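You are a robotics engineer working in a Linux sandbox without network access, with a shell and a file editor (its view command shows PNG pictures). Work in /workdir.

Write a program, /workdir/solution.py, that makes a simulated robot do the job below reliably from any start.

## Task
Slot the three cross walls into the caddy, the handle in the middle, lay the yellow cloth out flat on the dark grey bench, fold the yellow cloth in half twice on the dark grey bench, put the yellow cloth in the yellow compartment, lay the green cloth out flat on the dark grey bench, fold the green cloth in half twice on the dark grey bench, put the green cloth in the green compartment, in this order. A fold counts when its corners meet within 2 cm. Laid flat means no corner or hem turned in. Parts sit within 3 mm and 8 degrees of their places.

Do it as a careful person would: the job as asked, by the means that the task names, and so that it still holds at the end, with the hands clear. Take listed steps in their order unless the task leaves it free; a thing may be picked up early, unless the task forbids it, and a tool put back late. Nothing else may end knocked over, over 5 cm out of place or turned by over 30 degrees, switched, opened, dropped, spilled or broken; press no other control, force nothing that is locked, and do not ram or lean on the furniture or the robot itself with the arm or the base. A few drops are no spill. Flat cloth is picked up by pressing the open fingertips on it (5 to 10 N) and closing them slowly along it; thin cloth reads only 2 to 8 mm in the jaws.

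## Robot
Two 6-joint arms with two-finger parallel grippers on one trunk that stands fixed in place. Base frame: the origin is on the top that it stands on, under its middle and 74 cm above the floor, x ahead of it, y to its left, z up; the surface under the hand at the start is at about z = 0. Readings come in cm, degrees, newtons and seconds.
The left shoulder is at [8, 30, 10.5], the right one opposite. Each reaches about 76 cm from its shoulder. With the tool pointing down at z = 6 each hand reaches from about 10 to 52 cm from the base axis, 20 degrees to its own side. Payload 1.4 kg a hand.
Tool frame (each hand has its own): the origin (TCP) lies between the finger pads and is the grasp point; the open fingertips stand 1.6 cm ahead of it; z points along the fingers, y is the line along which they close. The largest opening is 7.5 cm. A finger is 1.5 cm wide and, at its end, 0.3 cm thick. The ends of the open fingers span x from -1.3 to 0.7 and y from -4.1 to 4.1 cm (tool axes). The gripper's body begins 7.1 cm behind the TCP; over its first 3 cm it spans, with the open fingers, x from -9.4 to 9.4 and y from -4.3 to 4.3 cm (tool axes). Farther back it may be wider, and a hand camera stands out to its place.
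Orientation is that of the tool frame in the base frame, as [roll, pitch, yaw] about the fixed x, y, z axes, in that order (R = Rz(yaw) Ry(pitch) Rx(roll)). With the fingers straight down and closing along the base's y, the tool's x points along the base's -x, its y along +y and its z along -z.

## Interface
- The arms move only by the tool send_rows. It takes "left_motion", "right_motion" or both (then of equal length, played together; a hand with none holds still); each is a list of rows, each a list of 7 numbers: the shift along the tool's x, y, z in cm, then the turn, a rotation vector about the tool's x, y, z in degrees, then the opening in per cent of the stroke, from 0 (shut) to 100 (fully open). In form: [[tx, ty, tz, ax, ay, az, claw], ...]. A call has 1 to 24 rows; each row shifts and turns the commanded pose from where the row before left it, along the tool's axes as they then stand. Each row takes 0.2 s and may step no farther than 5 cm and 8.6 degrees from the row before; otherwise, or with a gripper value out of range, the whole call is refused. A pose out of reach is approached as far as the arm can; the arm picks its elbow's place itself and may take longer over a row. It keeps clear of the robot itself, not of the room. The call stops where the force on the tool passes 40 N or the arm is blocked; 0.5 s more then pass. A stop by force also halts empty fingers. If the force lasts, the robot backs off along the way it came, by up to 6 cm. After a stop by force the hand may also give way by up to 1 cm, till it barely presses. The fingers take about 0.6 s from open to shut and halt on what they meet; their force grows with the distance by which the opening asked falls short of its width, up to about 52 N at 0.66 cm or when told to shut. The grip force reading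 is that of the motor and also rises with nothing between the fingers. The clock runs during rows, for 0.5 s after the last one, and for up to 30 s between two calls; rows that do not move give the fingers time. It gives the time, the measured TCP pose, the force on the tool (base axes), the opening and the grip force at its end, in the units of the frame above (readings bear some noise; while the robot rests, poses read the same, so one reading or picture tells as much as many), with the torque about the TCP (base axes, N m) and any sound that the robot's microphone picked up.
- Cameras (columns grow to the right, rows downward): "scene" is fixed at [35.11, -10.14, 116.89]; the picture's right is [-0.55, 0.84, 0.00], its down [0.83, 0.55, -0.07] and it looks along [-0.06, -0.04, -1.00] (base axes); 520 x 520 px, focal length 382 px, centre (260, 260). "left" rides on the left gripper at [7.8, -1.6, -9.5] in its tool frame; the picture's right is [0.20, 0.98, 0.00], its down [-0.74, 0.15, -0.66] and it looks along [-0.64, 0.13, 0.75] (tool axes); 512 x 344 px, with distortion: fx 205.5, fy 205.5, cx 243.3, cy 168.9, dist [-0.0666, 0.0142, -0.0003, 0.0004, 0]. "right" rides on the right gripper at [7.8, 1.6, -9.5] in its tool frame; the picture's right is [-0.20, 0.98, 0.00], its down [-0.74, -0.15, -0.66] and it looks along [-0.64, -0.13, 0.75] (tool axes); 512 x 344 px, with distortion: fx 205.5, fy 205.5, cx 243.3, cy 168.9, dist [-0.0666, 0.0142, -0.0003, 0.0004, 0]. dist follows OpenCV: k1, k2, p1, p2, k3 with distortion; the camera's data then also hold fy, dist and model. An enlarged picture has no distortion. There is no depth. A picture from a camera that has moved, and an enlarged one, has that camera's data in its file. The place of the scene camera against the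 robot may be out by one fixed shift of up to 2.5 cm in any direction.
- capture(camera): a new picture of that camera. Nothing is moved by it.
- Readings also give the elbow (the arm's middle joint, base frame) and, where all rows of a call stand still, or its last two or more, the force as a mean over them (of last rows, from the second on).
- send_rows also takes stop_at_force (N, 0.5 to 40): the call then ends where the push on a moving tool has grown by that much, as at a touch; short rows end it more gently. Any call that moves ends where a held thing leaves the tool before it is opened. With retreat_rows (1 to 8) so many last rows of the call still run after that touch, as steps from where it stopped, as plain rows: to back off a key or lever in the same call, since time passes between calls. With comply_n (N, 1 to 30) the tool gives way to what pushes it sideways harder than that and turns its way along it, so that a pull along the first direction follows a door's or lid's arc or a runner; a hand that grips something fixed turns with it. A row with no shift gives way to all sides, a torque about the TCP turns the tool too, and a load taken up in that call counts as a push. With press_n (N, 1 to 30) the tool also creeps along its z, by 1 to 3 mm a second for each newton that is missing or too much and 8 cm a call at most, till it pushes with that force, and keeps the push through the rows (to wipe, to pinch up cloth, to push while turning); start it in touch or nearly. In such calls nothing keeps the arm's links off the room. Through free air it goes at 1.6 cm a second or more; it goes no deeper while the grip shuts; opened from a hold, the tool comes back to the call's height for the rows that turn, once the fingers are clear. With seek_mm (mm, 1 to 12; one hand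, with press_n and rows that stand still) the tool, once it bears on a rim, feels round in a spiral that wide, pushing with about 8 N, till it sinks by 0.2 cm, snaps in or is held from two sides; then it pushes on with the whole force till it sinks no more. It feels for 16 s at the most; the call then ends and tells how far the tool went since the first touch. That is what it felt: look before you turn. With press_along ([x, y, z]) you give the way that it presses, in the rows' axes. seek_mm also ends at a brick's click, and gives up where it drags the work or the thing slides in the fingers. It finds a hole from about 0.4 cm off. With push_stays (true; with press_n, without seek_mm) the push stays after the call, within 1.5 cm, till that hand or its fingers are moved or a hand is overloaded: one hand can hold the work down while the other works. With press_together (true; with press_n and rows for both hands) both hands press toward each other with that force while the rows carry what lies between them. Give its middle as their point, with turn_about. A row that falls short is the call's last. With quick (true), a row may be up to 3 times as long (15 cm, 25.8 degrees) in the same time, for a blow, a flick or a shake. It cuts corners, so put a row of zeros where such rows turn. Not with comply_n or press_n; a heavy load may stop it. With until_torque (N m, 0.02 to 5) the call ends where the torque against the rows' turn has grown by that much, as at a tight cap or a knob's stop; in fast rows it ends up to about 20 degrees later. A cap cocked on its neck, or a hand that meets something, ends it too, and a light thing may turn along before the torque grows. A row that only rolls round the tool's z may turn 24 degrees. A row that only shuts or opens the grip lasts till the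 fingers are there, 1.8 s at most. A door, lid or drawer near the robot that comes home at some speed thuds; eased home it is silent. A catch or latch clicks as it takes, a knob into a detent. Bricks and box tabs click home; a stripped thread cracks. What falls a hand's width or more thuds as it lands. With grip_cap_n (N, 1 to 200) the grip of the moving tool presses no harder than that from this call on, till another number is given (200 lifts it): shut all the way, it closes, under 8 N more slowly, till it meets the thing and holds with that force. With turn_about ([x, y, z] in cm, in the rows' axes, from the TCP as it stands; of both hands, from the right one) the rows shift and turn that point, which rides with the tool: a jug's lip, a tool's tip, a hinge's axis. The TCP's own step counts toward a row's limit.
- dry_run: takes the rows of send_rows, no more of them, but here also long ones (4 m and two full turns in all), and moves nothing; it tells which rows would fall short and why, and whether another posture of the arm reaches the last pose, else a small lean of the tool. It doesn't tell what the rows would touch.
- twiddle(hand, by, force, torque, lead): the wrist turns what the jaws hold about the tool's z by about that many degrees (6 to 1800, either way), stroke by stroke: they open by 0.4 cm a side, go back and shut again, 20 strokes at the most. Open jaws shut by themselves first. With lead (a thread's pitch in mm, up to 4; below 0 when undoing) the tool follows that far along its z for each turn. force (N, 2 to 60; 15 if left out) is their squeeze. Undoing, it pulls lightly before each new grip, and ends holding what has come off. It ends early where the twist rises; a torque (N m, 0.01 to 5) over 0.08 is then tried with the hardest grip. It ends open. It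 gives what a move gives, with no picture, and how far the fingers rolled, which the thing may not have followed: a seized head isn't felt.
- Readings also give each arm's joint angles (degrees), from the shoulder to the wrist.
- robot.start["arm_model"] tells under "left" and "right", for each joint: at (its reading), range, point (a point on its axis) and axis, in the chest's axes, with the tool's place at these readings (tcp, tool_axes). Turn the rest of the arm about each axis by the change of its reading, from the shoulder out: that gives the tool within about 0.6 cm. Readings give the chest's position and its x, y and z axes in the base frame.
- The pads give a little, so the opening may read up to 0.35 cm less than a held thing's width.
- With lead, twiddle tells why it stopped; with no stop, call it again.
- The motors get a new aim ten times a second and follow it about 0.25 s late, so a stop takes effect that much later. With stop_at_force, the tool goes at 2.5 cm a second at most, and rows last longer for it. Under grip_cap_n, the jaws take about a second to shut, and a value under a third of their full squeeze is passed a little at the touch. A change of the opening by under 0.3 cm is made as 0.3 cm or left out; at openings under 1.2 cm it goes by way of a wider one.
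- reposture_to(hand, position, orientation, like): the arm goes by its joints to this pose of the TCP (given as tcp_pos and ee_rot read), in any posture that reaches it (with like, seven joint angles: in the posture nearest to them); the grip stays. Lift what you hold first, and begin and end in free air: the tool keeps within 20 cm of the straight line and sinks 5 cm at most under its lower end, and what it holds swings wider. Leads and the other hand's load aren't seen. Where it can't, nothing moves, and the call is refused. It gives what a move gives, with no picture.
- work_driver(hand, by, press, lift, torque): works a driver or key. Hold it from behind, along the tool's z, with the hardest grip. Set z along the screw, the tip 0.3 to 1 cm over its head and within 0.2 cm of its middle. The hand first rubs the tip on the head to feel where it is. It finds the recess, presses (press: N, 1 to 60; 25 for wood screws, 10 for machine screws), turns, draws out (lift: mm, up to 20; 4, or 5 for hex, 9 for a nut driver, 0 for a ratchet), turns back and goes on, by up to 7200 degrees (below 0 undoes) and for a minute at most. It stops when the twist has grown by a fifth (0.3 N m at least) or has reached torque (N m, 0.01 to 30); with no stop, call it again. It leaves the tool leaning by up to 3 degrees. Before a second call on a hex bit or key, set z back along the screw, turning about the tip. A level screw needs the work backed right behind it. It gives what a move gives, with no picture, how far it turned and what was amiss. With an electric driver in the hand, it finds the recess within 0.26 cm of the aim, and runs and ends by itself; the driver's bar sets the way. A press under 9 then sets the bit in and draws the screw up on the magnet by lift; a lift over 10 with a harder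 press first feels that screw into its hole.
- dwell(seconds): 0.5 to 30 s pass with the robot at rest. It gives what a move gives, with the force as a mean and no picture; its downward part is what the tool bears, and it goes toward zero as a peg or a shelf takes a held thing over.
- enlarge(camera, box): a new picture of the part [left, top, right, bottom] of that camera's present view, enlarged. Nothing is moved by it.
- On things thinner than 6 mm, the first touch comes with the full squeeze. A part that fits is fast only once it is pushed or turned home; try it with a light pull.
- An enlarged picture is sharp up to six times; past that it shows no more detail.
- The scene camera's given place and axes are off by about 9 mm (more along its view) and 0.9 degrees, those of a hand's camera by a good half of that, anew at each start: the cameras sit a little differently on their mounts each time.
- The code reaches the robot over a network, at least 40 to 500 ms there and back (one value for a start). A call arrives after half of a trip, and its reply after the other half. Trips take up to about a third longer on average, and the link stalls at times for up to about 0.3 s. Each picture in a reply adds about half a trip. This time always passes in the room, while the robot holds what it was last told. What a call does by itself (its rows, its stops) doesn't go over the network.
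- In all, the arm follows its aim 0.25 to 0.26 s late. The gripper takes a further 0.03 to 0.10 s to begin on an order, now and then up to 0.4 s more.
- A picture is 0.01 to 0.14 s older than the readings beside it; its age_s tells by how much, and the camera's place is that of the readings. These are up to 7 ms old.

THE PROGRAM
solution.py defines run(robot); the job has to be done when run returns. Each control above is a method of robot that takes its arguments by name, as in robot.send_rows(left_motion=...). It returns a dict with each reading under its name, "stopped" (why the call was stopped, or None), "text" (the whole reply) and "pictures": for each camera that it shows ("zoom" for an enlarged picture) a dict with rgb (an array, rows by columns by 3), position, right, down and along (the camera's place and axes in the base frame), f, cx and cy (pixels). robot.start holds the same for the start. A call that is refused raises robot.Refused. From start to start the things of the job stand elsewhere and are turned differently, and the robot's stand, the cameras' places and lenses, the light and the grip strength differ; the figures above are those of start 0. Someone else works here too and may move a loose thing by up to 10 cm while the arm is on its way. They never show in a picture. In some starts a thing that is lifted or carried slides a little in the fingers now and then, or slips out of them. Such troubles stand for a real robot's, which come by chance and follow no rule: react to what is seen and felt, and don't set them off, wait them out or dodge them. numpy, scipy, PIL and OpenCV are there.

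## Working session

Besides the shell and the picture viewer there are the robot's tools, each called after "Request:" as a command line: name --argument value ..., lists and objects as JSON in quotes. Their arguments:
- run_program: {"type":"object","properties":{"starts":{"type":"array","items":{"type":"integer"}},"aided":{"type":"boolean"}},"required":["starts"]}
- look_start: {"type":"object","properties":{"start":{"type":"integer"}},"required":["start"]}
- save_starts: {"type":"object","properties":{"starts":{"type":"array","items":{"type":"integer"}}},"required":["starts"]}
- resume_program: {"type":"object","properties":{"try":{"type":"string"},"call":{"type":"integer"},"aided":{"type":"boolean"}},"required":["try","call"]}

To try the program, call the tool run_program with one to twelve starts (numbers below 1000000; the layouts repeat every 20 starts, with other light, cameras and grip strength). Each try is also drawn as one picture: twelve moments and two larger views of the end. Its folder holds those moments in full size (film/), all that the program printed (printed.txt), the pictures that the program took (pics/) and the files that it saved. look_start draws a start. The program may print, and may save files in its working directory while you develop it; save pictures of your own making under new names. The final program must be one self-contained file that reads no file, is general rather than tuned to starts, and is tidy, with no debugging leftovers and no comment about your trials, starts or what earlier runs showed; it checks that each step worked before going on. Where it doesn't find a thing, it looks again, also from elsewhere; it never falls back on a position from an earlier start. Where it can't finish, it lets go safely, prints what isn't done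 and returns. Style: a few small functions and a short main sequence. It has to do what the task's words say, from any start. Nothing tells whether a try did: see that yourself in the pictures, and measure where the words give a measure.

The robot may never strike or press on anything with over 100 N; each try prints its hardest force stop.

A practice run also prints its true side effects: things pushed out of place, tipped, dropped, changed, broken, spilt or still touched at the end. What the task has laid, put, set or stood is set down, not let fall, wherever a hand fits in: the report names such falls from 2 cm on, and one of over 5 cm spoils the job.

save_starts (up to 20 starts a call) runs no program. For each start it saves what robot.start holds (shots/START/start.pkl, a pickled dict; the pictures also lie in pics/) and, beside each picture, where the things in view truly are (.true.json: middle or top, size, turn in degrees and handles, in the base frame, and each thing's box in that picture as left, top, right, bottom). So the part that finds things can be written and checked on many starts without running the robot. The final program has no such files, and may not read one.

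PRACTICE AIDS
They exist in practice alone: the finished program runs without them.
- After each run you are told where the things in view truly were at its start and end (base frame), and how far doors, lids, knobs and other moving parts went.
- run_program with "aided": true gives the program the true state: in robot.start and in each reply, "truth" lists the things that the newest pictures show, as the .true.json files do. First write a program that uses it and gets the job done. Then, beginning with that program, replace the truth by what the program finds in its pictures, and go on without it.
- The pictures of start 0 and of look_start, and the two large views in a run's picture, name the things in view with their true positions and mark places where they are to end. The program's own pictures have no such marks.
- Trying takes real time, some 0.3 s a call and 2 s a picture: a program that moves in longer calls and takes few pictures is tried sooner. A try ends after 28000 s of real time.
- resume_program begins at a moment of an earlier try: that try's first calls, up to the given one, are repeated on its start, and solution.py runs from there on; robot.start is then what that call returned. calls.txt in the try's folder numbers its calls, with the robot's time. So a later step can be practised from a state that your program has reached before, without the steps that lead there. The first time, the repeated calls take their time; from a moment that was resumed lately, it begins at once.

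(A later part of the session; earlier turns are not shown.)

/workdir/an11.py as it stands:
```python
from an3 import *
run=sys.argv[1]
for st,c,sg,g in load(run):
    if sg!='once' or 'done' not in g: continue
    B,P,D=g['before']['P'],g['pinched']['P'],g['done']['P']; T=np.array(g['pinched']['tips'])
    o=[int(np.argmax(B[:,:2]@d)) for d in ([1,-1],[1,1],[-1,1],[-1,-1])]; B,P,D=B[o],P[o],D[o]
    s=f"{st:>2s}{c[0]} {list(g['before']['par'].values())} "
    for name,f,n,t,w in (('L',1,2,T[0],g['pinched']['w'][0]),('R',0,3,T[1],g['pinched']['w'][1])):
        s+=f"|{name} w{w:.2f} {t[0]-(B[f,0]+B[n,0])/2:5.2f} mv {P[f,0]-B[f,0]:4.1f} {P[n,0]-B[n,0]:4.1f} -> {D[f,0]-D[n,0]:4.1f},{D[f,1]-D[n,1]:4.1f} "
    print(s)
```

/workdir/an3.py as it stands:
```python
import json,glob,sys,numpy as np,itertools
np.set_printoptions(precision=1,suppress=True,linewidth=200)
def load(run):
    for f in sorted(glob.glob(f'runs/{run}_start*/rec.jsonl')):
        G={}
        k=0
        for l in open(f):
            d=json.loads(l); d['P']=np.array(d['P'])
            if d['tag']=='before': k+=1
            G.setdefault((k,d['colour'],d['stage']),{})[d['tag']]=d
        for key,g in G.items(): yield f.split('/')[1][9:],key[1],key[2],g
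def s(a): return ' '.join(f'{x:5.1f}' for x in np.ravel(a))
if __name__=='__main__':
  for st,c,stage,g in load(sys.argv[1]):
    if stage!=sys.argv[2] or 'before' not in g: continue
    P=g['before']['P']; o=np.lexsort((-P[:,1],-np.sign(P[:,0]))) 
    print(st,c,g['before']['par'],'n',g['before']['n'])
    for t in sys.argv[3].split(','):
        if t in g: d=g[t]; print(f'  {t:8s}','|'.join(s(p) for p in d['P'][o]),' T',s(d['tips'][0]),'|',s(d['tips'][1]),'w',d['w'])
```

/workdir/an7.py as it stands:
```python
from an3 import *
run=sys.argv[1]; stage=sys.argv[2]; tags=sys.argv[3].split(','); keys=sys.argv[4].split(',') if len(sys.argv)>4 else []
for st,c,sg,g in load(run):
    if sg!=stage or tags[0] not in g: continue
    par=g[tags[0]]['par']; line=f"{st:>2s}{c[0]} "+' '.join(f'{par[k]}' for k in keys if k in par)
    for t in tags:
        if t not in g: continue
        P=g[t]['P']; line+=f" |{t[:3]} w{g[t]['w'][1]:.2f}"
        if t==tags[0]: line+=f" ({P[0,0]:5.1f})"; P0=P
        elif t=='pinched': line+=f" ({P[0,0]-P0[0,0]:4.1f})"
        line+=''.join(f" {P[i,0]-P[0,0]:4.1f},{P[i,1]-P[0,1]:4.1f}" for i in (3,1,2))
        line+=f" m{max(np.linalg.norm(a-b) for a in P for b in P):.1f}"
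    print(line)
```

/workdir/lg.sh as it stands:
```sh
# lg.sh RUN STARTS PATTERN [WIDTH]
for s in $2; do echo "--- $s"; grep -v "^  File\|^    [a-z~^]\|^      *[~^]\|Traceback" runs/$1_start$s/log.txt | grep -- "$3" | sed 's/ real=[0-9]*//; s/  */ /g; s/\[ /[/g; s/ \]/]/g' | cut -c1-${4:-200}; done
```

```bash
cd /workdir && bash lg.sh 079 "132 133 134 135 136 137 138 139 140 141 142 143" "RETRY|TROUBLE|Traceback|Error" 200; python3 an11.py 079; python3 an7.py 079 twice before,pinched,down,done
```

```text
--- 132
--- 133
--- 134
--- 135
--- 136
--- 137
--- 138
--- 139
--- 140
--- 141
--- 142
--- 143
132y [1.8, 3, 1.2] |L w0.19 -0.80 mv -1.9  1.8 ->  0.9,-0.5 |R w0.19 -1.20 mv -2.4  1.9 ->  0.2,-0.8 
132g [2.6, 3, 1.2] |L w0.19 -0.48 mv -2.0  2.0 ->  0.8, 0.0 |R w0.24 -1.17 mv -2.4  1.1 -> -0.1, 0.2 
133y [1.8, 3, 1.2] |L w0.18 -0.19 mv -2.2  1.8 ->  0.7,-0.1 |R w0.21 -0.90 mv -2.1  2.8 ->  1.0,-0.6 
134y [0.8, 3, 1.2] |L w0.22 -0.32 mv -1.9  1.9 -> -0.1, 0.1 |R w0.18 -0.93 mv -2.2  2.0 ->  0.9,-0.2 
134g [1.2, 1.6, 1.2] |L w0.18 -0.02 mv -2.1  2.2 ->  0.4,-0.1 |R w0.22 -0.85 mv -2.6  1.9 ->  0.8,-0.5 
135y [1.8, 3, 1.2] |L w0.19  0.11 mv -1.8  2.4 ->  0.0, 0.2 |R w0.21 -0.86 mv -2.2  2.3 ->  1.1,-0.2 
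135g [0.8, 3, 1.2] |L w0.20 -1.36 mv -2.2  2.2 ->  0.1, 0.1 |R w0.19 -2.24 mv -2.1  2.3 ->  1.0,-0.1 
136y [0.8, 3, 1.2] |L w0.19 -0.18 mv -2.3  1.9 ->  0.7,-0.2 |R w0.22 -0.53 mv -2.0  2.4 ->  0.5,-0.7 
136g [0.8, 3, 1.2] |L w0.19 -0.81 mv -2.3  2.0 ->  0.4, 0.1 |R w0.19 -1.23 mv -2.2  2.0 ->  0.8,-0.3 
137y [1.2, 1.6, 1.2] |L w0.18  0.04 mv -1.7  2.0 ->  0.1, 0.1 |R w0.22 -0.92 mv -2.2  2.0 ->  0.9,-0.3 
137g [1.8, 3, 1.2] |L w0.21 -0.65 mv -2.1  1.9 ->  0.3,-0.1 |R w0.18 -1.03 mv -2.0  2.3 ->  0.7,-0.5 
138y [0.8, 3, 1.2] |L w0.22 -0.22 mv -2.1  2.0 ->  0.1, 0.2 |R w0.19 -0.94 mv -2.4  2.0 ->  1.0,-0.2 
138g [0.8, 3, 1.2] |L w0.19  0.16 mv -2.1  2.2 ->  0.4,-0.0 |R w0.19 -0.65 mv -2.0  2.3 ->  0.8,-0.5 
139y [1.2, 1.6, 1.2] |L w0.20 -0.26 mv -2.3  2.0 ->  0.4,-0.1 |R w0.20 -0.77 mv -2.1  2.2 ->  0.9,-0.5 
139g [2.6, 3, 1.2] |L w0.21  0.11 mv -2.2  2.3 ->  0.3,-0.1 |R w0.21 -0.57 mv -2.3  2.2 ->  0.7,-0.5 
141y [1.2, 1.6, 1.2] |L w0.20 -0.05 mv -2.3  1.9 ->  0.1,-0.0 |R w0.23 -0.85 mv -2.4  1.9 ->  1.0,-0.2 
141g [2.6, 3, 1.2] |L w0.17  0.06 mv -2.2  2.0 ->  0.4, 0.2 |R w0.20 -0.83 mv -2.3  2.2 ->  1.0,-0.3 
142y [1.2, 1.6, 1.2] |L w0.18 -0.20 mv -2.1  2.1 ->  0.7,-0.3 |R w0.18 -1.49 mv -2.7  1.5 ->  0.8,-0.7 
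142g [2.6, 3, 1.2] |L w0.18  0.05 mv -2.1  2.2 ->  0.4, 0.0 |R w0.18 -1.46 mv -2.6  1.9 ->  0.7,-0.5 
132y  |bef w5.00 (-14.3)  0.9, 0.2 27.9, 0.2 28.3, 1.0 m28.3 |pin w0.31 ( 0.4)  0.7, 0.3 25.6, 1.0 24.7, 1.4 m25.6 |dow w0.31  0.9, 0.3  5.8, 0.9  5.0, 1.1 m6.2 |don w3.01  0.9, 0.3  0.3, 1.0  1.6, 1.2 m2.4
132g  |bef w5.00 (-14.2) 27.5, 0.9  0.1, 0.2 27.6, 0.1 m27.6 |pin w0.32 ( 0.5) 24.4, 1.2  0.1, 0.1 24.5, 0.2 m24.5 |dow w0.32  4.5, 2.2  0.2, 0.3  4.5, 1.1 m5.1 |don w3.03  2.5, 2.0  0.1, 0.2  0.3, 1.2 m3.7
133y  |bef w4.98 (-14.5)  0.6, 0.9 27.7, 0.1 27.8, 0.7 m27.8 |pin w0.36 ( 0.3)  0.4, 0.9 25.9, 0.5 24.7, 0.8 m25.9 |dow w0.36  0.7, 0.9  4.6, 0.6  3.7, 0.9 m5.0 |don w3.03  0.8, 0.8 -0.7, 0.4  0.3, 0.8 m1.8
134y  |bef w4.97 (-14.1)  0.2, 0.9 27.9, 0.3 27.8, 0.4 m27.9 |pin w0.32 ( 2.1) -1.6, 2.8 23.5, 3.3 22.2, 2.5 m25.1 |dow w0.29 -1.0, 2.6  3.3, 3.3  2.3, 2.6 m5.5 |don w2.99 -0.9, 2.6 -2.4, 3.2 -0.9, 2.8 m4.1
134g  |bef w5.00 (-14.6)  0.5, 0.9 27.9, 0.2 28.0, 0.6 m28.0 |pin w0.36 ( 0.4)  0.3, 1.0 25.2, 0.8 24.4, 0.9 m25.2 |dow w0.32  0.4, 1.0  4.0, 0.7  3.3, 0.9 m4.5 |don w3.02  0.5, 1.0 -1.1, 0.5 -0.0, 0.8 m1.7
135y  |bef w4.96 (-14.2)  0.1, 1.0 28.1, 0.5 27.9, 0.5 m28.1 |pin w0.28 ( 0.9) -0.1, 1.2 26.4, 2.6 26.2, 2.1 m26.5 |dow w0.27  0.3, 1.1  5.3, 1.5  5.1, 1.0 m6.1 |don w2.95  0.3, 1.1 -1.2, 0.4  0.1, 0.1 m1.7
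135g  |bef w4.97 (-13.0)  0.1, 1.0 28.0, 0.5 27.8, 0.5 m28.0 |pin w0.29 ( 0.9) -0.1, 1.0 26.5, 2.6 26.4, 2.4 m26.7 |dow w0.29  0.2, 1.0  5.1, 2.4  4.6, 2.8 m6.9 |don w3.01  0.3, 1.0 -1.7, 0.6 -0.2, 0.8 m2.0
136y  |bef w4.99 (-14.4)  0.6, 0.7 27.9, 0.1 28.1, 0.7 m28.1 |pin w0.37 ( 0.1)  0.6, 0.7 25.8, 0.7 24.8, 0.8 m25.8 |dow w0.34  0.6, 0.7  4.4, 0.9  3.6, 1.1 m4.8 |don w3.04  0.6, 0.7 -0.9, 0.7 -0.2, 1.0 m1.8
136g  |bef w4.90 (-13.7)  0.3, 0.9 28.1, 0.2 28.2, 0.6 m28.2 |pin w0.37 ( 0.4)  0.1, 0.8 25.2, 0.6 24.5, 0.7 m25.2 |dow w0.37  0.4, 0.8  4.4, 0.7  3.8, 0.8 m4.8 |don w3.04  0.4, 0.8 -0.8, 0.8  0.2, 0.8 m1.7
137y  |bef w4.98 (-14.5)  0.4, 0.8 27.7, 0.2 27.6, 0.3 m27.7 |pin w0.46 ( 0.0)  0.3, 0.9 25.2, 0.8 24.3, 0.4 m25.3 |dow w0.30  0.4, 1.0  5.6, 0.5  5.1, 0.2 m6.1 |don w2.96  0.4, 1.0  0.4, 0.4  1.3, 0.3 m1.6
137g  |bef w4.99 (-14.0)  0.5, 0.7 27.5, 0.4 27.6, 0.6 m27.6 |pin w0.35 ( 0.6)  0.0, 1.1 24.3, 1.4 23.5, 1.5 m24.3 |dow w0.34  0.5, 0.9  4.9, 0.8  4.5, 0.8 m5.2 |don w3.01  0.5, 0.9 -0.7, 0.5  0.7, 0.4 m1.6
138y  |bef w4.96 (-14.2)  0.1, 1.0 28.1, 0.3 27.9, 0.5 m28.1 |pin w0.33 ( 0.4) -0.1, 1.1 26.5, 1.6 26.5, 2.3 m26.6 |dow w0.33  0.2, 1.1  5.3, 1.2  5.5, 1.2 m6.2 |don w3.02  0.2, 1.1 -0.7, 0.2  0.2, 0.2 m1.4
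138g  |bef w4.99 (-14.4)  0.6, 0.7 28.2, 0.0 28.1, 0.4 m28.2 |pin w0.31 ( 1.7) -0.5, 1.8 24.0, 2.2 23.3, 2.0 m24.5 |dow w0.31  0.1, 1.6  2.7, 2.5  2.3, 2.6 m4.2 |don w2.96  0.1, 1.5 -2.8, 3.1 -1.1, 2.9 m4.2
139y  |bef w4.99 (-14.3)  0.6, 0.8 28.1, 0.3 28.2, 0.7 m28.2 |pin w0.33 ( 0.2)  0.5, 0.9 25.4, 0.6 24.4, 0.8 m25.4 |dow w0.31  0.7, 0.9  4.6, 0.8  3.8, 1.1 m5.0 |don w3.00  0.7, 0.8 -0.5, 0.6  0.5, 0.9 m1.8
139g  |bef w4.97 (-14.6)  0.6, 0.7 28.0, 0.0 28.1, 0.3 m28.1
139g  |bef w4.97 (-14.2)  0.3, 0.8 27.8, 1.1 27.6, 2.1 m27.9 |pin w0.36 ( 0.7)  0.2, 1.0 23.4, 2.5 23.4, 2.9 m23.6 |dow w0.36  0.9, 0.8  6.5, 0.6  6.6, 1.0 m7.3 |don w3.02  0.9, 0.8 -2.3,-0.2 -1.6,-0.2 m3.5
141y  |bef w4.92 (-14.4)  0.2, 0.8 28.0, 0.2 28.0, 0.3 m28.0 |pin w0.35 ( 0.3)  0.1, 0.9 26.6, 2.4 25.7, 1.3 m26.8 |dow w0.35  0.5, 0.9  5.1, 1.5  4.8, 0.8 m6.5 |don w3.05  0.5, 0.8 -0.8, 0.9  0.4, 0.5 m1.4
141g  |bef w5.00 (-14.4)  0.3, 0.9 28.1, 0.3 28.0, 0.7 m28.1 |pin w0.35 ( 1.4) -0.7, 2.3 24.1, 2.5 23.4, 2.6 m24.7 |dow w0.35 -0.8, 2.6  3.5, 3.6  3.0, 3.8 m5.3 |don w2.98 -0.8, 2.6 -2.1, 4.0 -0.6, 3.9 m4.5
142y  |bef w5.00 (-14.4)  0.6, 0.8 28.0, 0.2 28.2, 0.8 m28.3 |pin w0.37 ( 0.5)  0.4, 1.0 25.4, 0.8 24.6, 1.0 m25.5 |dow w0.33  0.6, 0.9  4.5, 0.4  3.8, 0.7 m5.0 |don w3.00  0.6, 0.9 -0.8, 0.4 -0.0, 0.7 m1.7
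142g  |bef w4.96 (-14.3)  0.5, 0.7 28.1, 0.0 28.1, 0.5 m28.1 |pin w0.33 ( 0.3)  0.4, 0.7 25.2, 0.4 24.4, 0.6 m25.2 |dow w0.30  0.6, 0.6  4.1, 0.6  3.5, 0.9 m4.5 |don w3.03  0.6, 0.6 -0.9, 0.6  0.2, 0.8 m1.7
```

```bash
cd /workdir && python3 an7.py 079 in before,under,pinched,done; cat src/z_dev.py; cat an7.py
```

```text
132y  |bef w7.50 ( -7.4)  0.8, 0.4  0.2, 1.1  1.6, 1.3 m2.3 |und w7.48  0.9, 0.3  0.3, 1.0  1.7, 1.1 m2.3 |pin w7.50 ( 1.4)  0.9, 0.3  0.3, 1.0  1.5, 1.1 m2.2 |don w7.50  0.9, 0.5  0.3, 1.1  1.4, 1.5 m2.4
132g  |bef w7.50 ( -7.3)  1.8, 1.7  0.2, 0.1  0.3, 1.2 m3.0 |und w7.50  1.8, 1.9  0.2, 0.2  0.4, 1.2 m3.1 |pin w7.50 ( 1.2)  1.7, 1.8  0.2, 0.2  0.3, 1.3 m2.9 |don w7.50  1.8, 1.8  0.2, 0.2  0.3, 1.3 m3.0
132g  |bef w7.50 ( -7.2)  1.7, 1.9  0.2, 0.2  0.3, 1.3 m3.0 |und w7.48  1.7, 2.0  0.2, 0.3  0.4, 1.3 m3.1 |pin w7.50 ( 1.5)  1.4, 1.8  0.1, 0.2  0.2, 1.2 m2.7 |don w7.50  1.5, 1.8  0.1, 0.2  0.3, 1.2 m2.8
132g  |bef w7.50 ( -7.2)  1.5, 1.9  0.2, 0.2  0.2, 1.2 m2.7 |und w7.50  1.5, 1.9  0.2, 0.2  0.4, 1.3 m2.8 |pin w7.50 ( 1.2)  1.5, 2.0  0.2, 0.3  0.3, 1.3 m2.8 |don w7.50  1.5, 2.0  0.2, 0.3  0.3, 1.3 m2.8
133y  |bef w7.50 ( -6.2)  0.7, 0.9 -0.8, 0.3  0.2, 0.8 m1.8 |und w7.50  0.8, 0.8 -0.8, 0.5  0.3, 0.8 m1.8 |pin w7.50 ( 1.7)  0.6, 0.9 -0.4, 0.3  0.6, 0.8 m1.8 |don w7.50  0.9, 0.7  0.2, 0.2  1.2, 0.5 m1.8
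134y  |bef w7.49 ( -5.2) -0.9, 2.6 -2.5, 3.1 -0.9, 2.7 m4.0 |und w7.49 -0.9, 2.5 -2.4, 3.1 -0.9, 2.6 m4.0 |pin w7.49 ( 2.0) -0.9, 2.5 -2.0, 3.0 -0.4, 2.5 m3.8 |don w7.49  0.4, 1.5 -0.5, 2.1  0.8, 1.8 m2.4
134g  |bef w7.49 ( -6.1)  0.5, 1.0 -1.1, 0.4 -0.0, 0.8 m1.8 |und w7.49  0.5, 0.9 -1.1, 0.4 -0.0, 0.8 m1.7 |pin w7.49 ( 2.3)  0.4, 0.9 -0.8, 0.3  0.2, 0.7 m1.4 |don w7.49  0.7, 0.8  0.0, 0.4  0.8, 1.0 m1.7
135y  |bef w7.50 ( -6.1)  0.3, 1.1 -1.1, 0.3  0.1,-0.0 m1.6 |und w7.49  0.3, 1.1 -1.1, 0.3  0.1, 0.1 m1.6 |pin w7.50 ( 1.9)  0.3, 1.1 -0.6, 0.2  0.6, 0.0 m1.3 |don w7.50  0.6, 0.6 -0.1, 0.6  0.7, 0.7 m1.0
135g  |bef w7.50 ( -5.7)  0.3, 1.0 -1.7, 0.5 -0.2, 0.7 m2.0 |und w7.49  0.3, 1.0 -1.7, 0.6 -0.2, 0.8 m2.0 |pin w7.50 ( 1.9)  0.3, 1.1 -1.3, 0.6  0.2, 0.8 m1.6 |don w7.50  0.5, 0.8 -0.1, 0.3  0.8, 1.1 m1.4
136y  |bef w7.50 ( -6.4)  0.6, 0.7 -0.9, 0.5 -0.1, 0.9 m1.8 |und w7.50  0.7, 0.8 -0.8, 0.6 -0.2, 1.0 m1.8 |pin w7.50 ( 1.8)  0.6, 0.8 -0.5, 0.6  0.2, 1.0 m1.5 |don w7.50  1.0, 0.5  0.2, 0.4  0.9, 0.6 m1.5
136g  |bef w7.44 ( -6.2)  0.4, 0.9 -0.8, 0.6  0.2, 0.8 m1.7 |und w7.44  0.3, 0.8 -0.8, 0.7  0.1, 0.8 m1.6 |pin w7.44 ( 1.9)  0.3, 0.8 -0.4, 0.6  0.5, 0.8 m1.7 |don w7.44  0.8, 0.5  0.0, 0.6  0.8, 1.0 m1.8
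137y  |bef w7.49 ( -7.4)  0.4, 1.1  0.4, 0.4  1.5, 0.4 m1.8 |und w7.47  0.4, 1.1  0.4, 0.4  1.4, 0.3 m1.7 |pin w7.49 ( 1.7)  0.4, 1.1  0.4, 0.4  1.6, 0.4 m1.9 |don w7.49  0.6, 0.8  0.4, 0.5  1.6, 0.3 m1.7
137g  |bef w7.50 ( -6.5)  0.4, 0.9 -0.8, 0.3  0.7, 0.3 m1.6 |und w7.49  0.5, 0.9 -0.7, 0.4  0.7, 0.3 m1.5 |pin w7.50 ( 1.7)  0.4, 0.9 -0.4, 0.2  1.0, 0.2 m1.7 |don w7.50  1.0, 0.5 -0.1, 1.0  1.1, 1.1 m2.0
138y  |bef w7.48 ( -6.3)  0.3, 1.0 -0.7, 0.0  0.2, 0.1 m1.4 |und w7.47  0.2, 1.0 -0.8, 0.2  0.1, 0.1 m1.4 |pin w7.48 ( 1.4)  0.3, 1.0 -0.3, 0.1  0.6, 0.2 m1.2 |don w7.48  0.8, 0.7  0.1, 0.1  1.0, 0.2 m1.2
138g  |bef w7.46 ( -4.7) -0.1, 1.5 -3.1, 2.7 -1.5, 2.6 m4.1 |und w7.45  0.1, 1.5 -3.0, 2.8 -1.3, 2.7 m4.2 |pin w7.46 ( 1.2)  0.0, 1.5 -2.0, 2.6 -0.5, 2.6 m3.4 |don w7.46  0.0, 1.5 -2.0, 2.6 -0.4, 2.5 m3.4
138g  |bef w7.46 ( -5.4) -0.0, 1.5 -2.1, 2.5 -0.5, 2.5 m3.5 |und w7.44 -0.0, 1.4 -2.0, 2.6 -0.4, 2.5 m3.5 |pin w7.46 ( 1.2)  0.1, 1.4 -1.6, 2.6 -0.1, 2.5 m3.2 |don w7.46  0.1, 1.4 -1.6, 2.6 -0.1, 2.5 m3.2
138g  |bef w7.46 ( -5.7)  0.0, 1.5 -1.7, 2.7 -0.2, 2.5 m3.3 |und w7.45  0.1, 1.4 -1.6, 2.6 -0.0, 2.5 m3.3 |pin w7.46 ( 1.3)  0.1, 1.5 -1.3, 2.6  0.2, 2.5 m3.2 |don w7.46  0.0, 1.5 -1.4, 2.6  0.1, 2.5 m3.3
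139y  |bef w7.50 ( -6.5)  0.5, 0.9 -0.6, 0.6  0.3, 1.0 m1.8 |und w7.47  0.6, 0.9 -0.5, 0.5  0.4, 0.9 m1.8 |pin w7.50 ( 1.3)  0.6, 0.9 -0.3, 0.5  0.6, 0.9 m1.8 |don w7.50  0.8, 0.6  0.2, 0.4  1.0, 0.7 m1.8
139g  |bef w7.46 ( -4.1)  0.8, 0.8 -2.2,-0.5 -1.7,-0.4 m3.3 |und w7.44  0.7, 0.9 -2.2,-0.7 -1.6,-0.6 m3.4 |pin w7.46 ( 1.9)  0.7, 0.9 -2.1,-0.7 -1.6,-0.6 m3.3 |don w7.46  0.7, 0.9 -2.1,-0.7 -1.6,-0.6 m3.3
139g  |bef w7.46 ( -4.4)  0.8, 0.8 -2.3,-0.4 -1.8,-0.4 m3.3 |und w7.45  0.8, 0.7 -2.3,-0.3 -1.8,-0.4 m3.3 |pin w7.46 ( 1.6)  0.8, 0.8 -2.3,-0.3 -1.8,-0.3 m3.3 |don w7.46  0.8, 0.8 -2.3,-0.3 -1.8,-0.3 m3.3
139g  |bef w7.46 ( -4.2)  0.8, 0.9 -2.3,-0.4 -1.8,-0.3 m3.4 |und w7.45  0.8, 0.8 -2.3,-0.4 -1.8,-0.3 m3.3 |pin w7.46 ( 2.1)  0.7, 0.8 -2.3,-0.5 -1.9,-0.4 m3.3 |don w7.46  0.8, 0.8 -2.3,-0.5 -1.8,-0.4 m3.4
141y  |bef w7.50 ( -6.4)  0.5, 0.9 -0.7, 0.8  0.3, 0.5 m1.3 |und w7.47  0.5, 0.9 -0.7, 0.9  0.4, 0.6 m1.3 |pin w7.50 ( 1.7)  0.5, 0.9 -0.5, 0.7  0.7, 0.7 m1.2 |don w7.50  0.6, 0.8 -0.1, 0.8  0.7, 0.9 m1.2
141g  |bef w7.47 ( -5.1) -1.0, 2.6 -2.4, 3.8 -0.8, 3.7 m4.5 |und w7.45 -0.8, 2.5 -2.3, 3.8 -0.7, 3.6 m4.5 |pin w7.47 ( 1.6) -0.9, 2.5 -2.2, 3.7 -0.5, 3.6 m4.3 |don w7.47  0.3, 1.7 -1.0, 3.0  0.8, 3.1 m3.4
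142y  |bef w7.51 ( -6.0)  0.5, 0.9 -0.8, 0.2  0.0, 0.6 m1.6 |und w7.47  0.5, 0.9 -0.8, 0.3  0.1, 0.7 m1.6 |pin w7.51 ( 1.8)  0.5, 0.9 -0.5, 0.1  0.3, 0.6 m1.4 |don w7.51  0.9, 0.5  0.2, 0.1  0.8, 0.7 m1.4
142g  |bef w7.44 ( -6.0)  0.5, 0.7 -1.0, 0.5  0.1, 0.8 m1.7 |und w7.44  0.6, 0.7 -0.9, 0.5  0.1, 0.9 m1.8 |pin w7.44 ( 1.5)  0.6, 0.7 -0.5, 0.5  0.6, 0.8 m1.8 |don w7.44  1.0, 0.7  0.2,-0.1  1.2, 0.1 m1.8
import time, pickle, builtins, traceback
np.set_printoptions(precision=2, suppress=True, linewidth=200)
T0=time.time(); DEV={'n':0,'truth':{},'t':0,'calls':0}
def note(*a): builtins.print(*a,file=open('log.txt','a'))
def A(*v): return np.array(v,float)
class Spy:
    def __init__(s,robot): s.r=robot; s.start=robot.start; s.Refused=robot.Refused; s.see(robot.start)
    def see(s,r):
        if r.get('truth') is not None and r.get('pictures'):
            DEV['truth']=r['truth']
            for t in r['truth']:
                if t['name'] in ('cloth caddy','wall rest'):
                    now=np.r_[t['centre'][:2],t['yaw']]; old=DEV.setdefault(t['name'],now)
                    if dist(now,old)>.45 or abs(wrap(now[2]-old[2]))>1.5: note('   SHIFT',t['name'],old,now,'call',DEV['calls']); DEV[t['name']]=now
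        DEV['t']=r.get('t',DEV['t'])
    def __getattr__(s,k):
        def f(**kw):
            DEV['calls']+=1
            r=getattr(s.r,k)(**kw); s.see(r)
            if r.get('stopped'): note('   STOP',DEV['calls'],str(r['stopped'])[:150])
            if 'out of reach' in r.get('text',''): note('   TEXT',DEV['calls'],[l[:500] for l in r['text'].split('\n') if 'reach' in l])
            return r
        return f
def log(a,what=''):
    p,R=a.pose
    note(f"  {what} {a.name[0]} t={DEV['t']} c={DEV['calls']} real={time.time()-T0:.0f} tip={p} d={p-a.aim[0]} dR={turn_of(R@a.aim[1].T).round(1)} F={a.read('wrist_force')} w={a.width}")
def things(name): return [t for t in DEV['truth'] if t['name']==name]
def true_wall(cell,goal):
    W=things('end wall')+things('handle wall'); C=things('cloth caddy')
    if not W or not C: return None
    w=min(W,key=lambda t:dist(t['centre'],goal.origin)); c=C[0]; R=turn(wrap(c['yaw']-90,180)*UP)
    d=(A(*w['centre'])-at(c['centre']))@R; d[0]=wrap(d[0],PITCH); d[2]-=.5+w['size'][2]/2
    return f"{d} yaw {wrap(w['yaw']-c['yaw'],180):.0f} tilt {w['tilt']} z {w['foot_top_z']} caddy {c['centre'][:2]} {c['yaw']}"
def keep_image(im,tag=''):
    DEV['n']+=1; cv2.imwrite(f"k{DEV['n']:03d}_{DEV['calls']}{tag}.jpg",np.ascontiguousarray(im[...,::-1]))
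def keep(v,bodies,others=()):
    im=v.rgb.copy()
    for b in bodies:
        for u in outline(v,b,list(others),.4)[1]:
            x,y=u.round().astype(int); im[y,x]=(255,0,255)
    keep_image(im)
def safe(f,*a,**k):
    try: return f(*a,**k)
    except Trouble as e: note('   TROUBLE',e)
def true_cloth(cell,colour,patch=None):
    T=things(colour+' cloth'); C=things('cloth caddy') or [DEV.get('cad')]
    if not T: return 'unseen'
    c=DEV['cad']=C[0]; t=T[0]
    P=np.array([carried((A(*p),np.eye(3)),(at(c['centre']),turn(wrap(c['yaw']-90,180)*UP)),cell.caddy.pose)[0] for p in t['own_corners']])
    D=sorted(np.linalg.norm(a-b) for a,b in itertools.combinations(P,2))
    s=f"TRUE open {t['lies_open']} top {t['top_z']} d {A(*D).round(1)} corners {' '.join(str(p.round(1)) for p in P)}"
    if patch is not None and D[0]>20: s+=f" err {A(*[min(dist(p,q) for p in P) for q in patch.corners]).round(1)}"
    return s
PAR={}
def keep_patch(v,patch,marks=None):
    DEV['view']=v; g=ground_grid(patch.origin-22,patch.origin+22,.11)[::-1,::-1]; im=v.sample(g)
    if marks is None and patch.size.max()<18: cv2.imwrite(f"p{DEV['n']+1:03d}.png",v.sample(patch.origin+ground_grid((-10,-10),(10,10),.07,.5)@patch.axes.T)[...,::-1])
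    for c in patch.corners if marks is None else marks: cv2.circle(im,tuple(int(x) for x in ((g[0,0]-c)[1::-1]/.11)),3,(255,0,255),1)
    keep_image(im,'c' if marks is None else 'n')
class _P(pickle.Pickler):
    def persistent_id(s,o):
        if isinstance(o,type) and globals().get(o.__name__) is o: return o.__name__
        if isinstance(o,Spy): return 'ROBOT'
def _new(c): return c.__new__(c)
class _P2(_P):
    def reducer_override(s,o):
        if not isinstance(o,type) and globals().get(type(o).__name__) is type(o): return (object.__new__,(type(o),),o.__dict__)
        return NotImplemented
def mark(cell,name,**extra):
    note(f"## {name} call {DEV['calls']+DEV.get('base',0)} t={DEV['t']}")
    with open(f'cp_{name}.pkl','wb') as f: _P2(f).dump((cell,extra,DEV['calls']+DEV.get('base',0),DEV.get('cad')))
def restore(robot,run,name):
    spy=Spy(robot)
    class U(pickle.Unpickler):
        def persistent_load(s,k): return spy if k=='ROBOT' else globals()[k]
    import glob
    cell,extra,DEV['base'],DEV['cad']=U(open(f'/workdir/runs/{run}/cp_{name}.pkl','rb')).load()
    for a in cell.arms: a.__dict__.setdefault('push',0.)
    DEV["cell"]=cell; return cell,extra
def true_corners(cell,colour):
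    T=things(colour+' cloth'); C=things('cloth caddy') or [DEV.get('cad')]
    if not T: return None
    c=DEV['cad']=C[0]
    return np.array([carried((A(*p),np.eye(3)),(at(c['centre']),turn(wrap(c['yaw']-90,180)*UP)),cell.caddy.pose)[0] for p in T[0]['own_corners']])
def zoom(arm,tag):
    p=arm.pose[0]; keep_image(look(arm,np.array([p+A(x,y,z) for x in (-7,7) for y in (-4,4) for z in (-3,3)])).rgb,tag)
def tr(tag,arms=(),close=False):
    import json
    frame=DEV['F']
    cell=DEV['cell']; colour=DEV['colour']
    for a in arms:
        if close and len(arms)>1: zoom(a,tag[:2]+a.name[0])
        else: keep_image(look(a).rgb,tag[:2]+a.name[0])
    if not things(colour+' cloth') or (not arms and tag in ('ironed',)): cell.overhead()
    P=true_corners(cell,colour)
    if P is None: return note('  ',tag,'unseen')
    T=turn(frame[1]*UP); P=(P-at(frame[0]))@T
    D=sorted(np.linalg.norm(a-b) for a,b in itertools.combinations(P,2))
    note(f"   {tag:8s} w {A(*[a.width for a in cell.arms])} d {A(*D).round(1)} P {' '.join(str(p.round(1)) for p in P)}")
    d=dict(tag=tag,stage=DEV.get('stage'),colour=colour,par=dict(PAR),n=DEV['n'],P=P,tips=[(a.pose[0]-at(frame[0]))@T for a in cell.arms],w=[a.width for a in cell.arms],top=things(colour+' cloth')[0]['top_z'])
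    open('rec.jsonl','a').write(json.dumps(d,default=lambda o:np.round(o,2).tolist())+'\n')
def resume(robot,runs):
    import glob,re
    t=robot.start['t']; c=[]
    for r in runs:
        for f in glob.glob(f'/workdir/runs/{r}_start*/log.txt'):
            for m in re.finditer(r'^## (\S+) call (\d+) t=(\S+)',open(f).read(),re.M): c.append((abs(float(m[3])-t),f.split('/')[-2],m[1]))
    _,run,name=min(c); note('resumed',run,name,t,_)
    cell,extra=restore(robot,run,name); DEV['colour']='green' if 'green' in name else 'yellow'
    return cell,extra,run,name
from an3 import *
run=sys.argv[1]; stage=sys.argv[2]; tags=sys.argv[3].split(','); keys=sys.argv[4].split(',') if len(sys.argv)>4 else []
for st,c,sg,g in load(run):
    if sg!=stage or tags[0] not in g: continue
    par=g[tags[0]]['par']; line=f"{st:>2s}{c[0]} "+' '.join(f'{par[k]}' for k in keys if k in par)
    for t in tags:
        if t not in g: continue
        P=g[t]['P']; line+=f" |{t[:3]} w{g[t]['w'][1]:.2f}"
        if t==tags[0]: line+=f" ({P[0,0]:5.1f})"; P0=P
        elif t=='pinched': line+=f" ({P[0,0]-P0[0,0]:4.1f})"
        line+=''.join(f" {P[i,0]-P[0,0]:4.1f},{P[i,1]-P[0,1]:4.1f}" for i in (3,1,2))
        line+=f" m{max(np.linalg.norm(a-b) for a in P for b in P):.1f}"
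    print(line)
```

```bash
cd /workdir && cat lg.sh; for s in 132 133 134 135 136 137 138 139 140 141 142 143; do echo "--- $s"; grep -E "RETRY|TROUBLE|Error|^## " runs/079_start$s/log.txt | cut -c1-130 | tr '\n' ';'; echo; done; grep -E "real=" runs/079_start135/log.txt | awk '{print $1,$3,$4,$5,$6}' | sed -n '1~12p'
```

```text
# lg.sh RUN STARTS PATTERN [WIDTH]
for s in $2; do echo "--- $s"; grep -v "^  File\|^    [a-z~^]\|^      *[~^]\|Traceback" runs/$1_start$s/log.txt | grep -- "$3" | sed 's/ real=[0-9]*//; s/  */ /g; s/\[ /[/g; s/ \]/]/g' | cut -c1-${4:-200}; done
--- 132
## yellow call 112 t=176.6;## yellowflat call 167 t=273.7;## yellowonce call 194 t=315.6;## yellowtwice call 253 t=408.0;## yellowin call 300 t=491.9;## green call 300 t=491.9;## greenflat call 347 t=587.3;## greenonce call 375 t=628.6;## greentwice call 436 t=721.5;RETRY put_in Lost('the fingers did not get the cloth');RETRY put_in Lost('the fingers did not get the cloth');RETRY put_in Lost('the fingers did not get the cloth');TROUBLE the green cloth did not go into its compartment Traceback (most recent call last):;
--- 133
## yellow call 116 t=195.3;## yellowflat call 144 t=260.9;## yellowonce call 167 t=304.5;## yellowtwice call 226 t=403.9;## yellowin call 270 t=492.1;## green call 270 t=492.1;TROUBLE the green cloth could not be laid flat Traceback (most recent call last):;
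--- 134
## yellow call 156 t=246.8;## yellowflat call 195 t=319.4;## yellowonce call 219 t=360.0;## yellowtwice call 293 t=482.1;## yellowin call 337 t=564.1;## green call 337 t=564.1;## greenflat call 356 t=611.2;## greenonce call 381 t=651.6;## greentwice call 455 t=774.1;## greenin call 499 t=856.9;## end call 513 t=891.9;
--- 135
## yellow call 116 t=190.2;## yellowflat call 128 t=222.0;## yellowonce call 155 t=265.0;## yellowtwice call 226 t=387.3;## yellowin call 269 t=472.1;## green call 269 t=472.1;## greenflat call 288 t=520.4;## greenonce call 313 t=562.0;## greentwice call 373 t=659.7;## greenin call 417 t=744.3;## end call 431 t=779.4;
--- 136
## yellow call 130 t=209.4;## yellowflat call 142 t=240.5;## yellowonce call 165 t=281.4;## yellowtwice call 242 t=410.1;## yellowin call 286 t=494.9;## green call 286 t=494.9;## greenflat call 306 t=544.3;## greenonce call 331 t=587.1;## greentwice call 405 t=713.3;## greenin call 449 t=797.6;RETRY move_rest Slipped('stopped in row 19 (right hand): the held thing left the tool; the commanded pose is now the measured one';## end call 484 t=864.8;
--- 137
## yellow call 115 t=176.4;## yellowflat call 140 t=226.8;## yellowonce call 166 t=268.5;## yellowtwice call 225 t=360.8;## yellowin call 274 t=446.3;## green call 274 t=446.3;## greenflat call 292 t=490.6;## greenonce call 319 t=531.1;## greentwice call 378 t=623.8;## greenin call 422 t=704.8;## end call 436 t=738.9;
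--- 138
## yellow call 112 t=195.3;## yellowflat call 124 t=227.2;## yellowonce call 149 t=270.5;## yellowtwice call 220 t=398.2;## yellowin call 267 t=487.5;## green call 267 t=487.5;## greenflat call 287 t=539.1;## greenonce call 312 t=582.2;## greentwice call 368 t=678.8;RETRY put_in Lost('the fingers did not get the cloth');RETRY put_in Lost('the fingers did not get the cloth');RETRY put_in Lost('the fingers did not get the cloth');TROUBLE the green cloth did not go into its compartment Traceback (most recent call last):;
--- 139
## yellow call 165 t=261.4;## yellowflat call 177 t=293.2;## yellowonce call 201 t=336.3;## yellowtwice call 260 t=438.4;## yellowin call 306 t=527.9;## green call 306 t=527.9;## greenflat call 324 t=575.4;## greenonce call 351 t=619.9;RETRY twice;## greentwice call 438 t=767.8;RETRY put_in Lost('the fingers did not get the cloth');RETRY put_in Lost('the fingers did not get the cloth');RETRY put_in Lost('the fingers did not get the cloth');TROUBLE the green cloth did not go into its compartment Traceback (most recent call last):;
--- 140
## yellow call 129 t=211.2;RETRY lay_flat Lost('the fingers did not get all the layers');RETRY lay_flat Lost('the fingers did not get all the layers');TROUBLE the yellow cloth could not be laid flat Traceback (most recent call last):;
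--- 141
RETRY seat_wall Slipped('stopped in row 2 (right hand): the held thing left the tool; the commanded pose is now the measured one');## yellow call 158 t=232.1;## yellowflat call 170 t=262.3;## yellowonce call 197 t=302.5;## yellowtwice call 272 t=422.2;## yellowin call 316 t=502.9;## green call 316 t=502.9;## greenflat call 335 t=549.9;## greenonce call 358 t=587.1;## greentwice call 432 t=707.6;## greenin call 476 t=787.7;RETRY move_rest Lost('the fingers missed');## end call 509 t=849.9;
--- 142
## yellow call 134 t=257.6;## yellowflat call 146 t=292.3;## yellowonce call 171 t=342.1;## yellowtwice call 246 t=490.6;## yellowin call 295 t=593.5;## green call 295 t=593.5;## greenflat call 313 t=644.7;## greenonce call 338 t=694.1;## greentwice call 397 t=807.9;## greenin call 441 t=907.0;## end call 454 t=942.4;
--- 143
RETRY seat_wall Stopped('a pose was out of reach');
before r t=37.8 c=19 real=60
before r t=171.3 c=109 real=261
level push 8.0 l t=238.4
level push 8.0 r t=306.7
level push 8.0 r t=401.2
level push 8.0 r t=534.7
level push 8.6 r t=575.8
level push 8.0 r t=674.9
```

```bash
cd /workdir && cat an12.py; cat an15.py; python3 an12.py 079
```

```text
from an3 import *
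rows=[]
for run in sys.argv[1].split(','):
  for st,c,sg,g in load(run):
    if sg!='twice' or 'pinched' not in g: continue
    B,P=g['before']['P'],g['pinched']['P']; T=np.array(g['pinched']['tips'])[1]
    far=np.argsort(-B[:,0])[:2]; near=np.argsort(B[:,0])[:2]
    if np.linalg.norm(B[far[0]]-B[far[1]])>1 or set(far)!={1,2}: continue
    d=P-B
    rows.append((B[far,0].mean()-T[0],f"{run} {st:>3s}{c[0]} {list(g['before']['par'].values())} depth {B[1,0]-T[0]:.2f} {B[2,0]-T[0]:.2f} inset {T[1]-B[1,1]:.1f} w {g['pinched']['w'][1]:.2f} near top {s(d[0,:2])} bot {s(d[3,:2])} | far top {s(d[1])} bot {s(d[2])}"))
for _,l in sorted(rows): print(l)
from an3 import *
rows=[]
for run in sys.argv[1].split(','):
  for st,c,sg,g in load(run):
    if sg!='twice' or 'pinched' not in g: continue
    B,P=g['before']['P'],g['pinched']['P']; T=np.array(g['pinched']['tips'])[1]
    far=np.argsort(-B[:,0])[:2]
    if np.linalg.norm(B[far[0]]-B[far[1]])>1 or set(far)!={1,2} or g['before']['par'].get('depth',4.3)<4 or g['pinched']['w'][1]<.27: continue
    d=P-B
    rows.append((round(B[2,0]-B[1,0],2),round(d[0,0]-d[3,0],1),round(B[far,0].mean()-T[0],1),round(T[1]-B[1,1],1),f"{st}{c[0]}"))
for k,g in itertools.groupby(sorted(rows),key=lambda r:round(r[0]/.15)): print(f'{k*.15:.2f}',' '.join(f'{r[4]}:{r[1]}(d{r[2]})' for r in g))
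R=np.array([r[:4] for r in rows]); print(np.corrcoef(R.T).round(2)[1])
079 133y [] depth 3.24 3.34 inset 4.2 w 0.36 near top   0.3   0.0 bot   0.1   0.0 | far top  -1.5   0.4   0.2 bot  -2.8   0.1   0.0
079 134g [] depth 3.31 3.44 inset 4.2 w 0.36 near top   0.4  -0.1 bot   0.2  -0.0 | far top  -2.3   0.4   0.4 bot  -3.2   0.2   0.0
079 136y [] depth 3.46 3.64 inset 4.1 w 0.37 near top   0.1  -0.1 bot   0.1  -0.1 | far top  -2.0   0.5   0.1 bot  -3.2   0.0  -0.1
079 132y [] depth 3.38 3.82 inset 4.2 w 0.31 near top   0.4  -0.3 bot   0.2  -0.1 | far top  -1.8   0.6   0.4 bot  -3.2   0.1   0.1
079 141y [] depth 3.60 3.60 inset 4.2 w 0.35 near top   0.3  -0.2 bot   0.2  -0.1 | far top  -1.1   2.0   2.0 bot  -2.0   0.8   0.0
079 142y [] depth 3.54 3.79 inset 3.9 w 0.37 near top   0.5  -0.2 bot   0.3  -0.1 | far top  -2.1   0.4   0.2 bot  -3.2   0.0   0.0
079 135y [] depth 3.81 3.61 inset 4.6 w 0.28 near top   0.9  -0.4 bot   0.7  -0.2 | far top  -0.8   1.7   0.4 bot  -0.8   1.2   0.4
079 141g [] depth 3.78 3.67 inset 4.1 w 0.35 near top   1.4  -1.7 bot   0.5  -0.3 | far top  -2.6   0.5   0.2 bot  -3.2   0.2   0.0
079 138g [] depth 3.85 3.72 inset 4.0 w 0.31 near top   1.7  -1.5 bot   0.6  -0.5 | far top  -2.5   0.7   0.5 bot  -3.1   0.1   0.1
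079 134y [] depth 3.86 3.75 inset 4.2 w 0.32 near top   2.1  -2.0 bot   0.4  -0.2 | far top  -2.2   0.9   1.2 bot  -3.4   0.1   0.2
079 137y [] depth 3.87 3.77 inset 3.8 w 0.46 near top   0.0  -0.1 bot  -0.1   0.0 | far top  -2.5   0.5   1.1 bot  -3.3  -0.0   0.4
079 142g [] depth 3.92 3.91 inset 3.8 w 0.33 near top   0.3  -0.1 bot   0.2  -0.1 | far top  -2.6   0.3   0.1 bot  -3.4  -0.0   0.0
079 138y [] depth 4.04 3.85 inset 4.2 w 0.33 near top   0.4  -0.1 bot   0.2  -0.0 | far top  -1.3   1.1   0.9 bot  -1.1   1.6   0.6
079 139y [] depth 4.02 4.10 inset 4.2 w 0.33 near top   0.2  -0.1 bot   0.1   0.0 | far top  -2.5   0.3   0.2 bot  -3.6   0.0   0.0
079 137g [] depth 4.17 4.27 inset 3.8 w 0.35 near top   0.6  -0.7 bot   0.1  -0.3 | far top  -2.6   0.3   0.5 bot  -3.5   0.2   0.0
079 136g [] depth 4.33 4.44 inset 4.0 w 0.37 near top   0.4  -0.1 bot   0.2  -0.2 | far top  -2.5   0.3   0.3 bot  -3.3  -0.1   0.0
079 135g [] depth 5.02 4.82 inset 4.3 w 0.29 near top   0.9  -0.3 bot   0.7  -0.2 | far top  -0.7   1.9   0.4 bot  -0.6   1.6   0.6
```

```bash
cd /workdir && sed 's/ real=[0-9]*//; s/  */ /g' runs/079_start143/log.txt | cut -c1-230 | grep -v "guess" | tail -75
```

```text
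 stuck drift 0.60 true [0.05 1.05 0.55] yaw 0 tilt 3 z [0.4, 5.1] caddy [30.5, 6.3] 88.0
 SHIFT cloth caddy [30.8 6.4 87. ] [31.3 6.3 87. ] call 236
 shares 0.28 0.49 0.47 moved [-0.99 -0. -0.86] [-0. -2.42 0.01]
 locate share 0.59 moved [0.45 0.66 0.6 ] [-0.07 0.24 -2.94]
 align off [0.98 0.71 0.8 ] true [0.45 0.54 5.45] yaw 1 tilt 2 z [5.6, 9.8] caddy [31.3, 6.3] 87.0
 TEXT 238 ['right hand out of reach, approached as far as the arm can: row 1 (row 1: the arm would meet the other arm; short by 0.8 cm and 1.0 degrees)']
 locate share 0.57 moved [0.3 0.93 0.46] [-0.09 0.15 -2.99]
 shares 0.49 0.49 0.38 moved [-0.03 0. 0.33] [-0. 0.74 0. ]
 align off [0.87 0.8 1.03] true [0.53 0.94 5.25] yaw 0 tilt 2 z [5.5, 9.5] caddy [31.3, 6.3] 87.0
 TEXT 242 ['right hand out of reach, approached as far as the arm can: row 1 (row 1: the arm would meet the other arm; short by 1.4 cm and 2.0 degrees)']
 locate share 0.57 moved [0.27 0.97 0.44] [-0.1 0.17 -2.97]
 align off [0.81 0.81 1.13] true [0.52 1.04 5.35] yaw 0 tilt 2 z [5.5, 9.6] caddy [31.3, 6.3] 87.0
 TEXT 245 ['right hand out of reach, approached as far as the arm can: row 1 (row 1: the arm would meet the other arm; short by 1.5 cm and 2.0 degrees)']
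 locate share 0.57 moved [0.25 0.94 0.48] [-0.1 0.19 -2.93]
 align off [0.77 0.81 1.09] true [0.52 1.04 5.35] yaw 0 tilt 2 z [5.5, 9.6] caddy [31.3, 6.3] 87.0
 TEXT 248 ['right hand out of reach, approached as far as the arm can: row 1 (row 1: the arm would meet the other arm; short by 1.5 cm and 2.0 degrees)']
 locate share 0.59 moved [0.26 0.93 0.47] [-0.1 0.12 -3.01]
 align off [0.79 0.81 1.12] true [0.52 1.04 5.35] yaw 0 tilt 2 z [5.5, 9.6] caddy [31.3, 6.3] 87.0
 TEXT 251 ['right hand out of reach, approached as far as the arm can: row 1 (row 1: the arm would meet the other arm; short by 1.4 cm and 2.0 degrees)']
 TEXT 253 ['right hand out of reach, approached as far as the arm can: row 7 (row 7: the arm would meet the other arm; short by 0.5 cm and 0.0 degrees)']
 mouth r t=330.9 c=254 tip=[11.56 10.41 6.96] d=[ 0.01 -0.03 0.11] dR=[-0. -0.1 0.1] F=[-0.3 0.1 2.5] w=0.38
 TEXT 255 ['right hand out of reach, approached as far as the arm can: row 2 (row 2: the arm would meet the other arm; short by 0.5 cm and 0.0 degrees)']
RETRY seat_wall Stopped('a pose was out of reach')
 TEXT 260 ['right hand out of reach, approached as far as the arm can: row 4 (row 4: the arm would meet the other arm; short by 0.4 cm and 1.0 degrees)']
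 TEXT 262 ['right hand out of reach, approached as far as the arm can: row 1 (row 1: the arm would meet the other arm; short by 1.6 cm and 2.0 degrees)']
Traceback (most recent call last):
 File "solution.py", line 772, in persist
 return step(self, *what)
 File "solution.py", line 1000, in seat_wall
 if enter_slot(cell, wall, seat, caddy, drift, min(2 * attempt, 2.5)) and sink_wall(cell, wall, goal, seat):
 ~~~~~~~~~~^^^^^^^^^^^^^^^^^^^^^^^^^^^^^^^^^^^^^^^^^^^^^^^^^^^^^^^
 File "solution.py", line 950, in enter_slot
 arm.move(*[(tip + height * UP + (.45 * sway - drift) * across, turn(twist * swing * UP) @ axes)
 ~~~~~~~~^^^^^^^^^^^^^^^^^^^^^^^^^^^^^^^^^^^^^^^^^^^^^^^^^^^^^^^^^^^^^^^^^^^^^^^^^^^^^^^^^^^^^^^
 File "solution.py", line 246, in move
 drive({self: stops}, **how)
 ~~~~~^^^^^^^^^^^^^^^^^^^^^^
 File "solution.py", line 296, in drive
 send({arm: arm.rows(paths[arm][1:]) for arm in plans}, **options)
 ~~~~^^^^^^^^^^^^^^^^^^^^^^^^^^^^^^^^^^^^^^^^^^^^^^^^^^^^^^^^^^^^^
 File "solution.py", line 276, in send
 raise (Slipped if 'left the tool' in why else Stopped)(why)
<run_path>.Stopped: a pose was out of reach

During handling of the above exception, another exception occurred:

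Traceback (most recent call last):
 File "solution.py", line 1678, in run
 for index in (0,1,-1): slot_wall(cell,index)
 ~~~~~~~~~^^^^^^^^^^^^
 File "solution.py", line 1042, in slot_wall
 cell.persist(seat_wall, wall, index, flip)
 ~~~~~~~~~~~~^^^^^^^^^^^^^^^^^^^^^^^^^^^^^^
 File "solution.py", line 776, in persist
 self.find_caddy()
 ~~~~~~~~~~~~~~~^^
 File "solution.py", line 762, in find_caddy
 rough = self.search('the caddy', spot_caddy)
 File "solution.py", line 755, in search
 self.stand_aside(right, left)
 ~~~~~~~~~~~~~~~~^^^^^^^^^^^^^
 File "solution.py", line 731, in stand_aside
 drive({arm: arm.route(*arm.reaching(at(arm.base + radius * heading(angle), 14), (5, 0, 0)), 13)
 ~~~~~^^^^^^^^^^^^^^^^^^^^^^^^^^^^^^^^^^^^^^^^^^^^^^^^^^^^^^^^^^^^^^^^^^^^^^^^^^^^^^^^^^^^^^^^^^
 File "solution.py", line 296, in drive
 send({arm: arm.rows(paths[arm][1:]) for arm in plans}, **options)
 ~~~~^^^^^^^^^^^^^^^^^^^^^^^^^^^^^^^^^^^^^^^^^^^^^^^^^^^^^^^^^^^^^
 File "solution.py", line 276, in send
 raise (Slipped if 'left the tool' in why else Stopped)(why)
<run_path>.Stopped: a pose was out of reach
```

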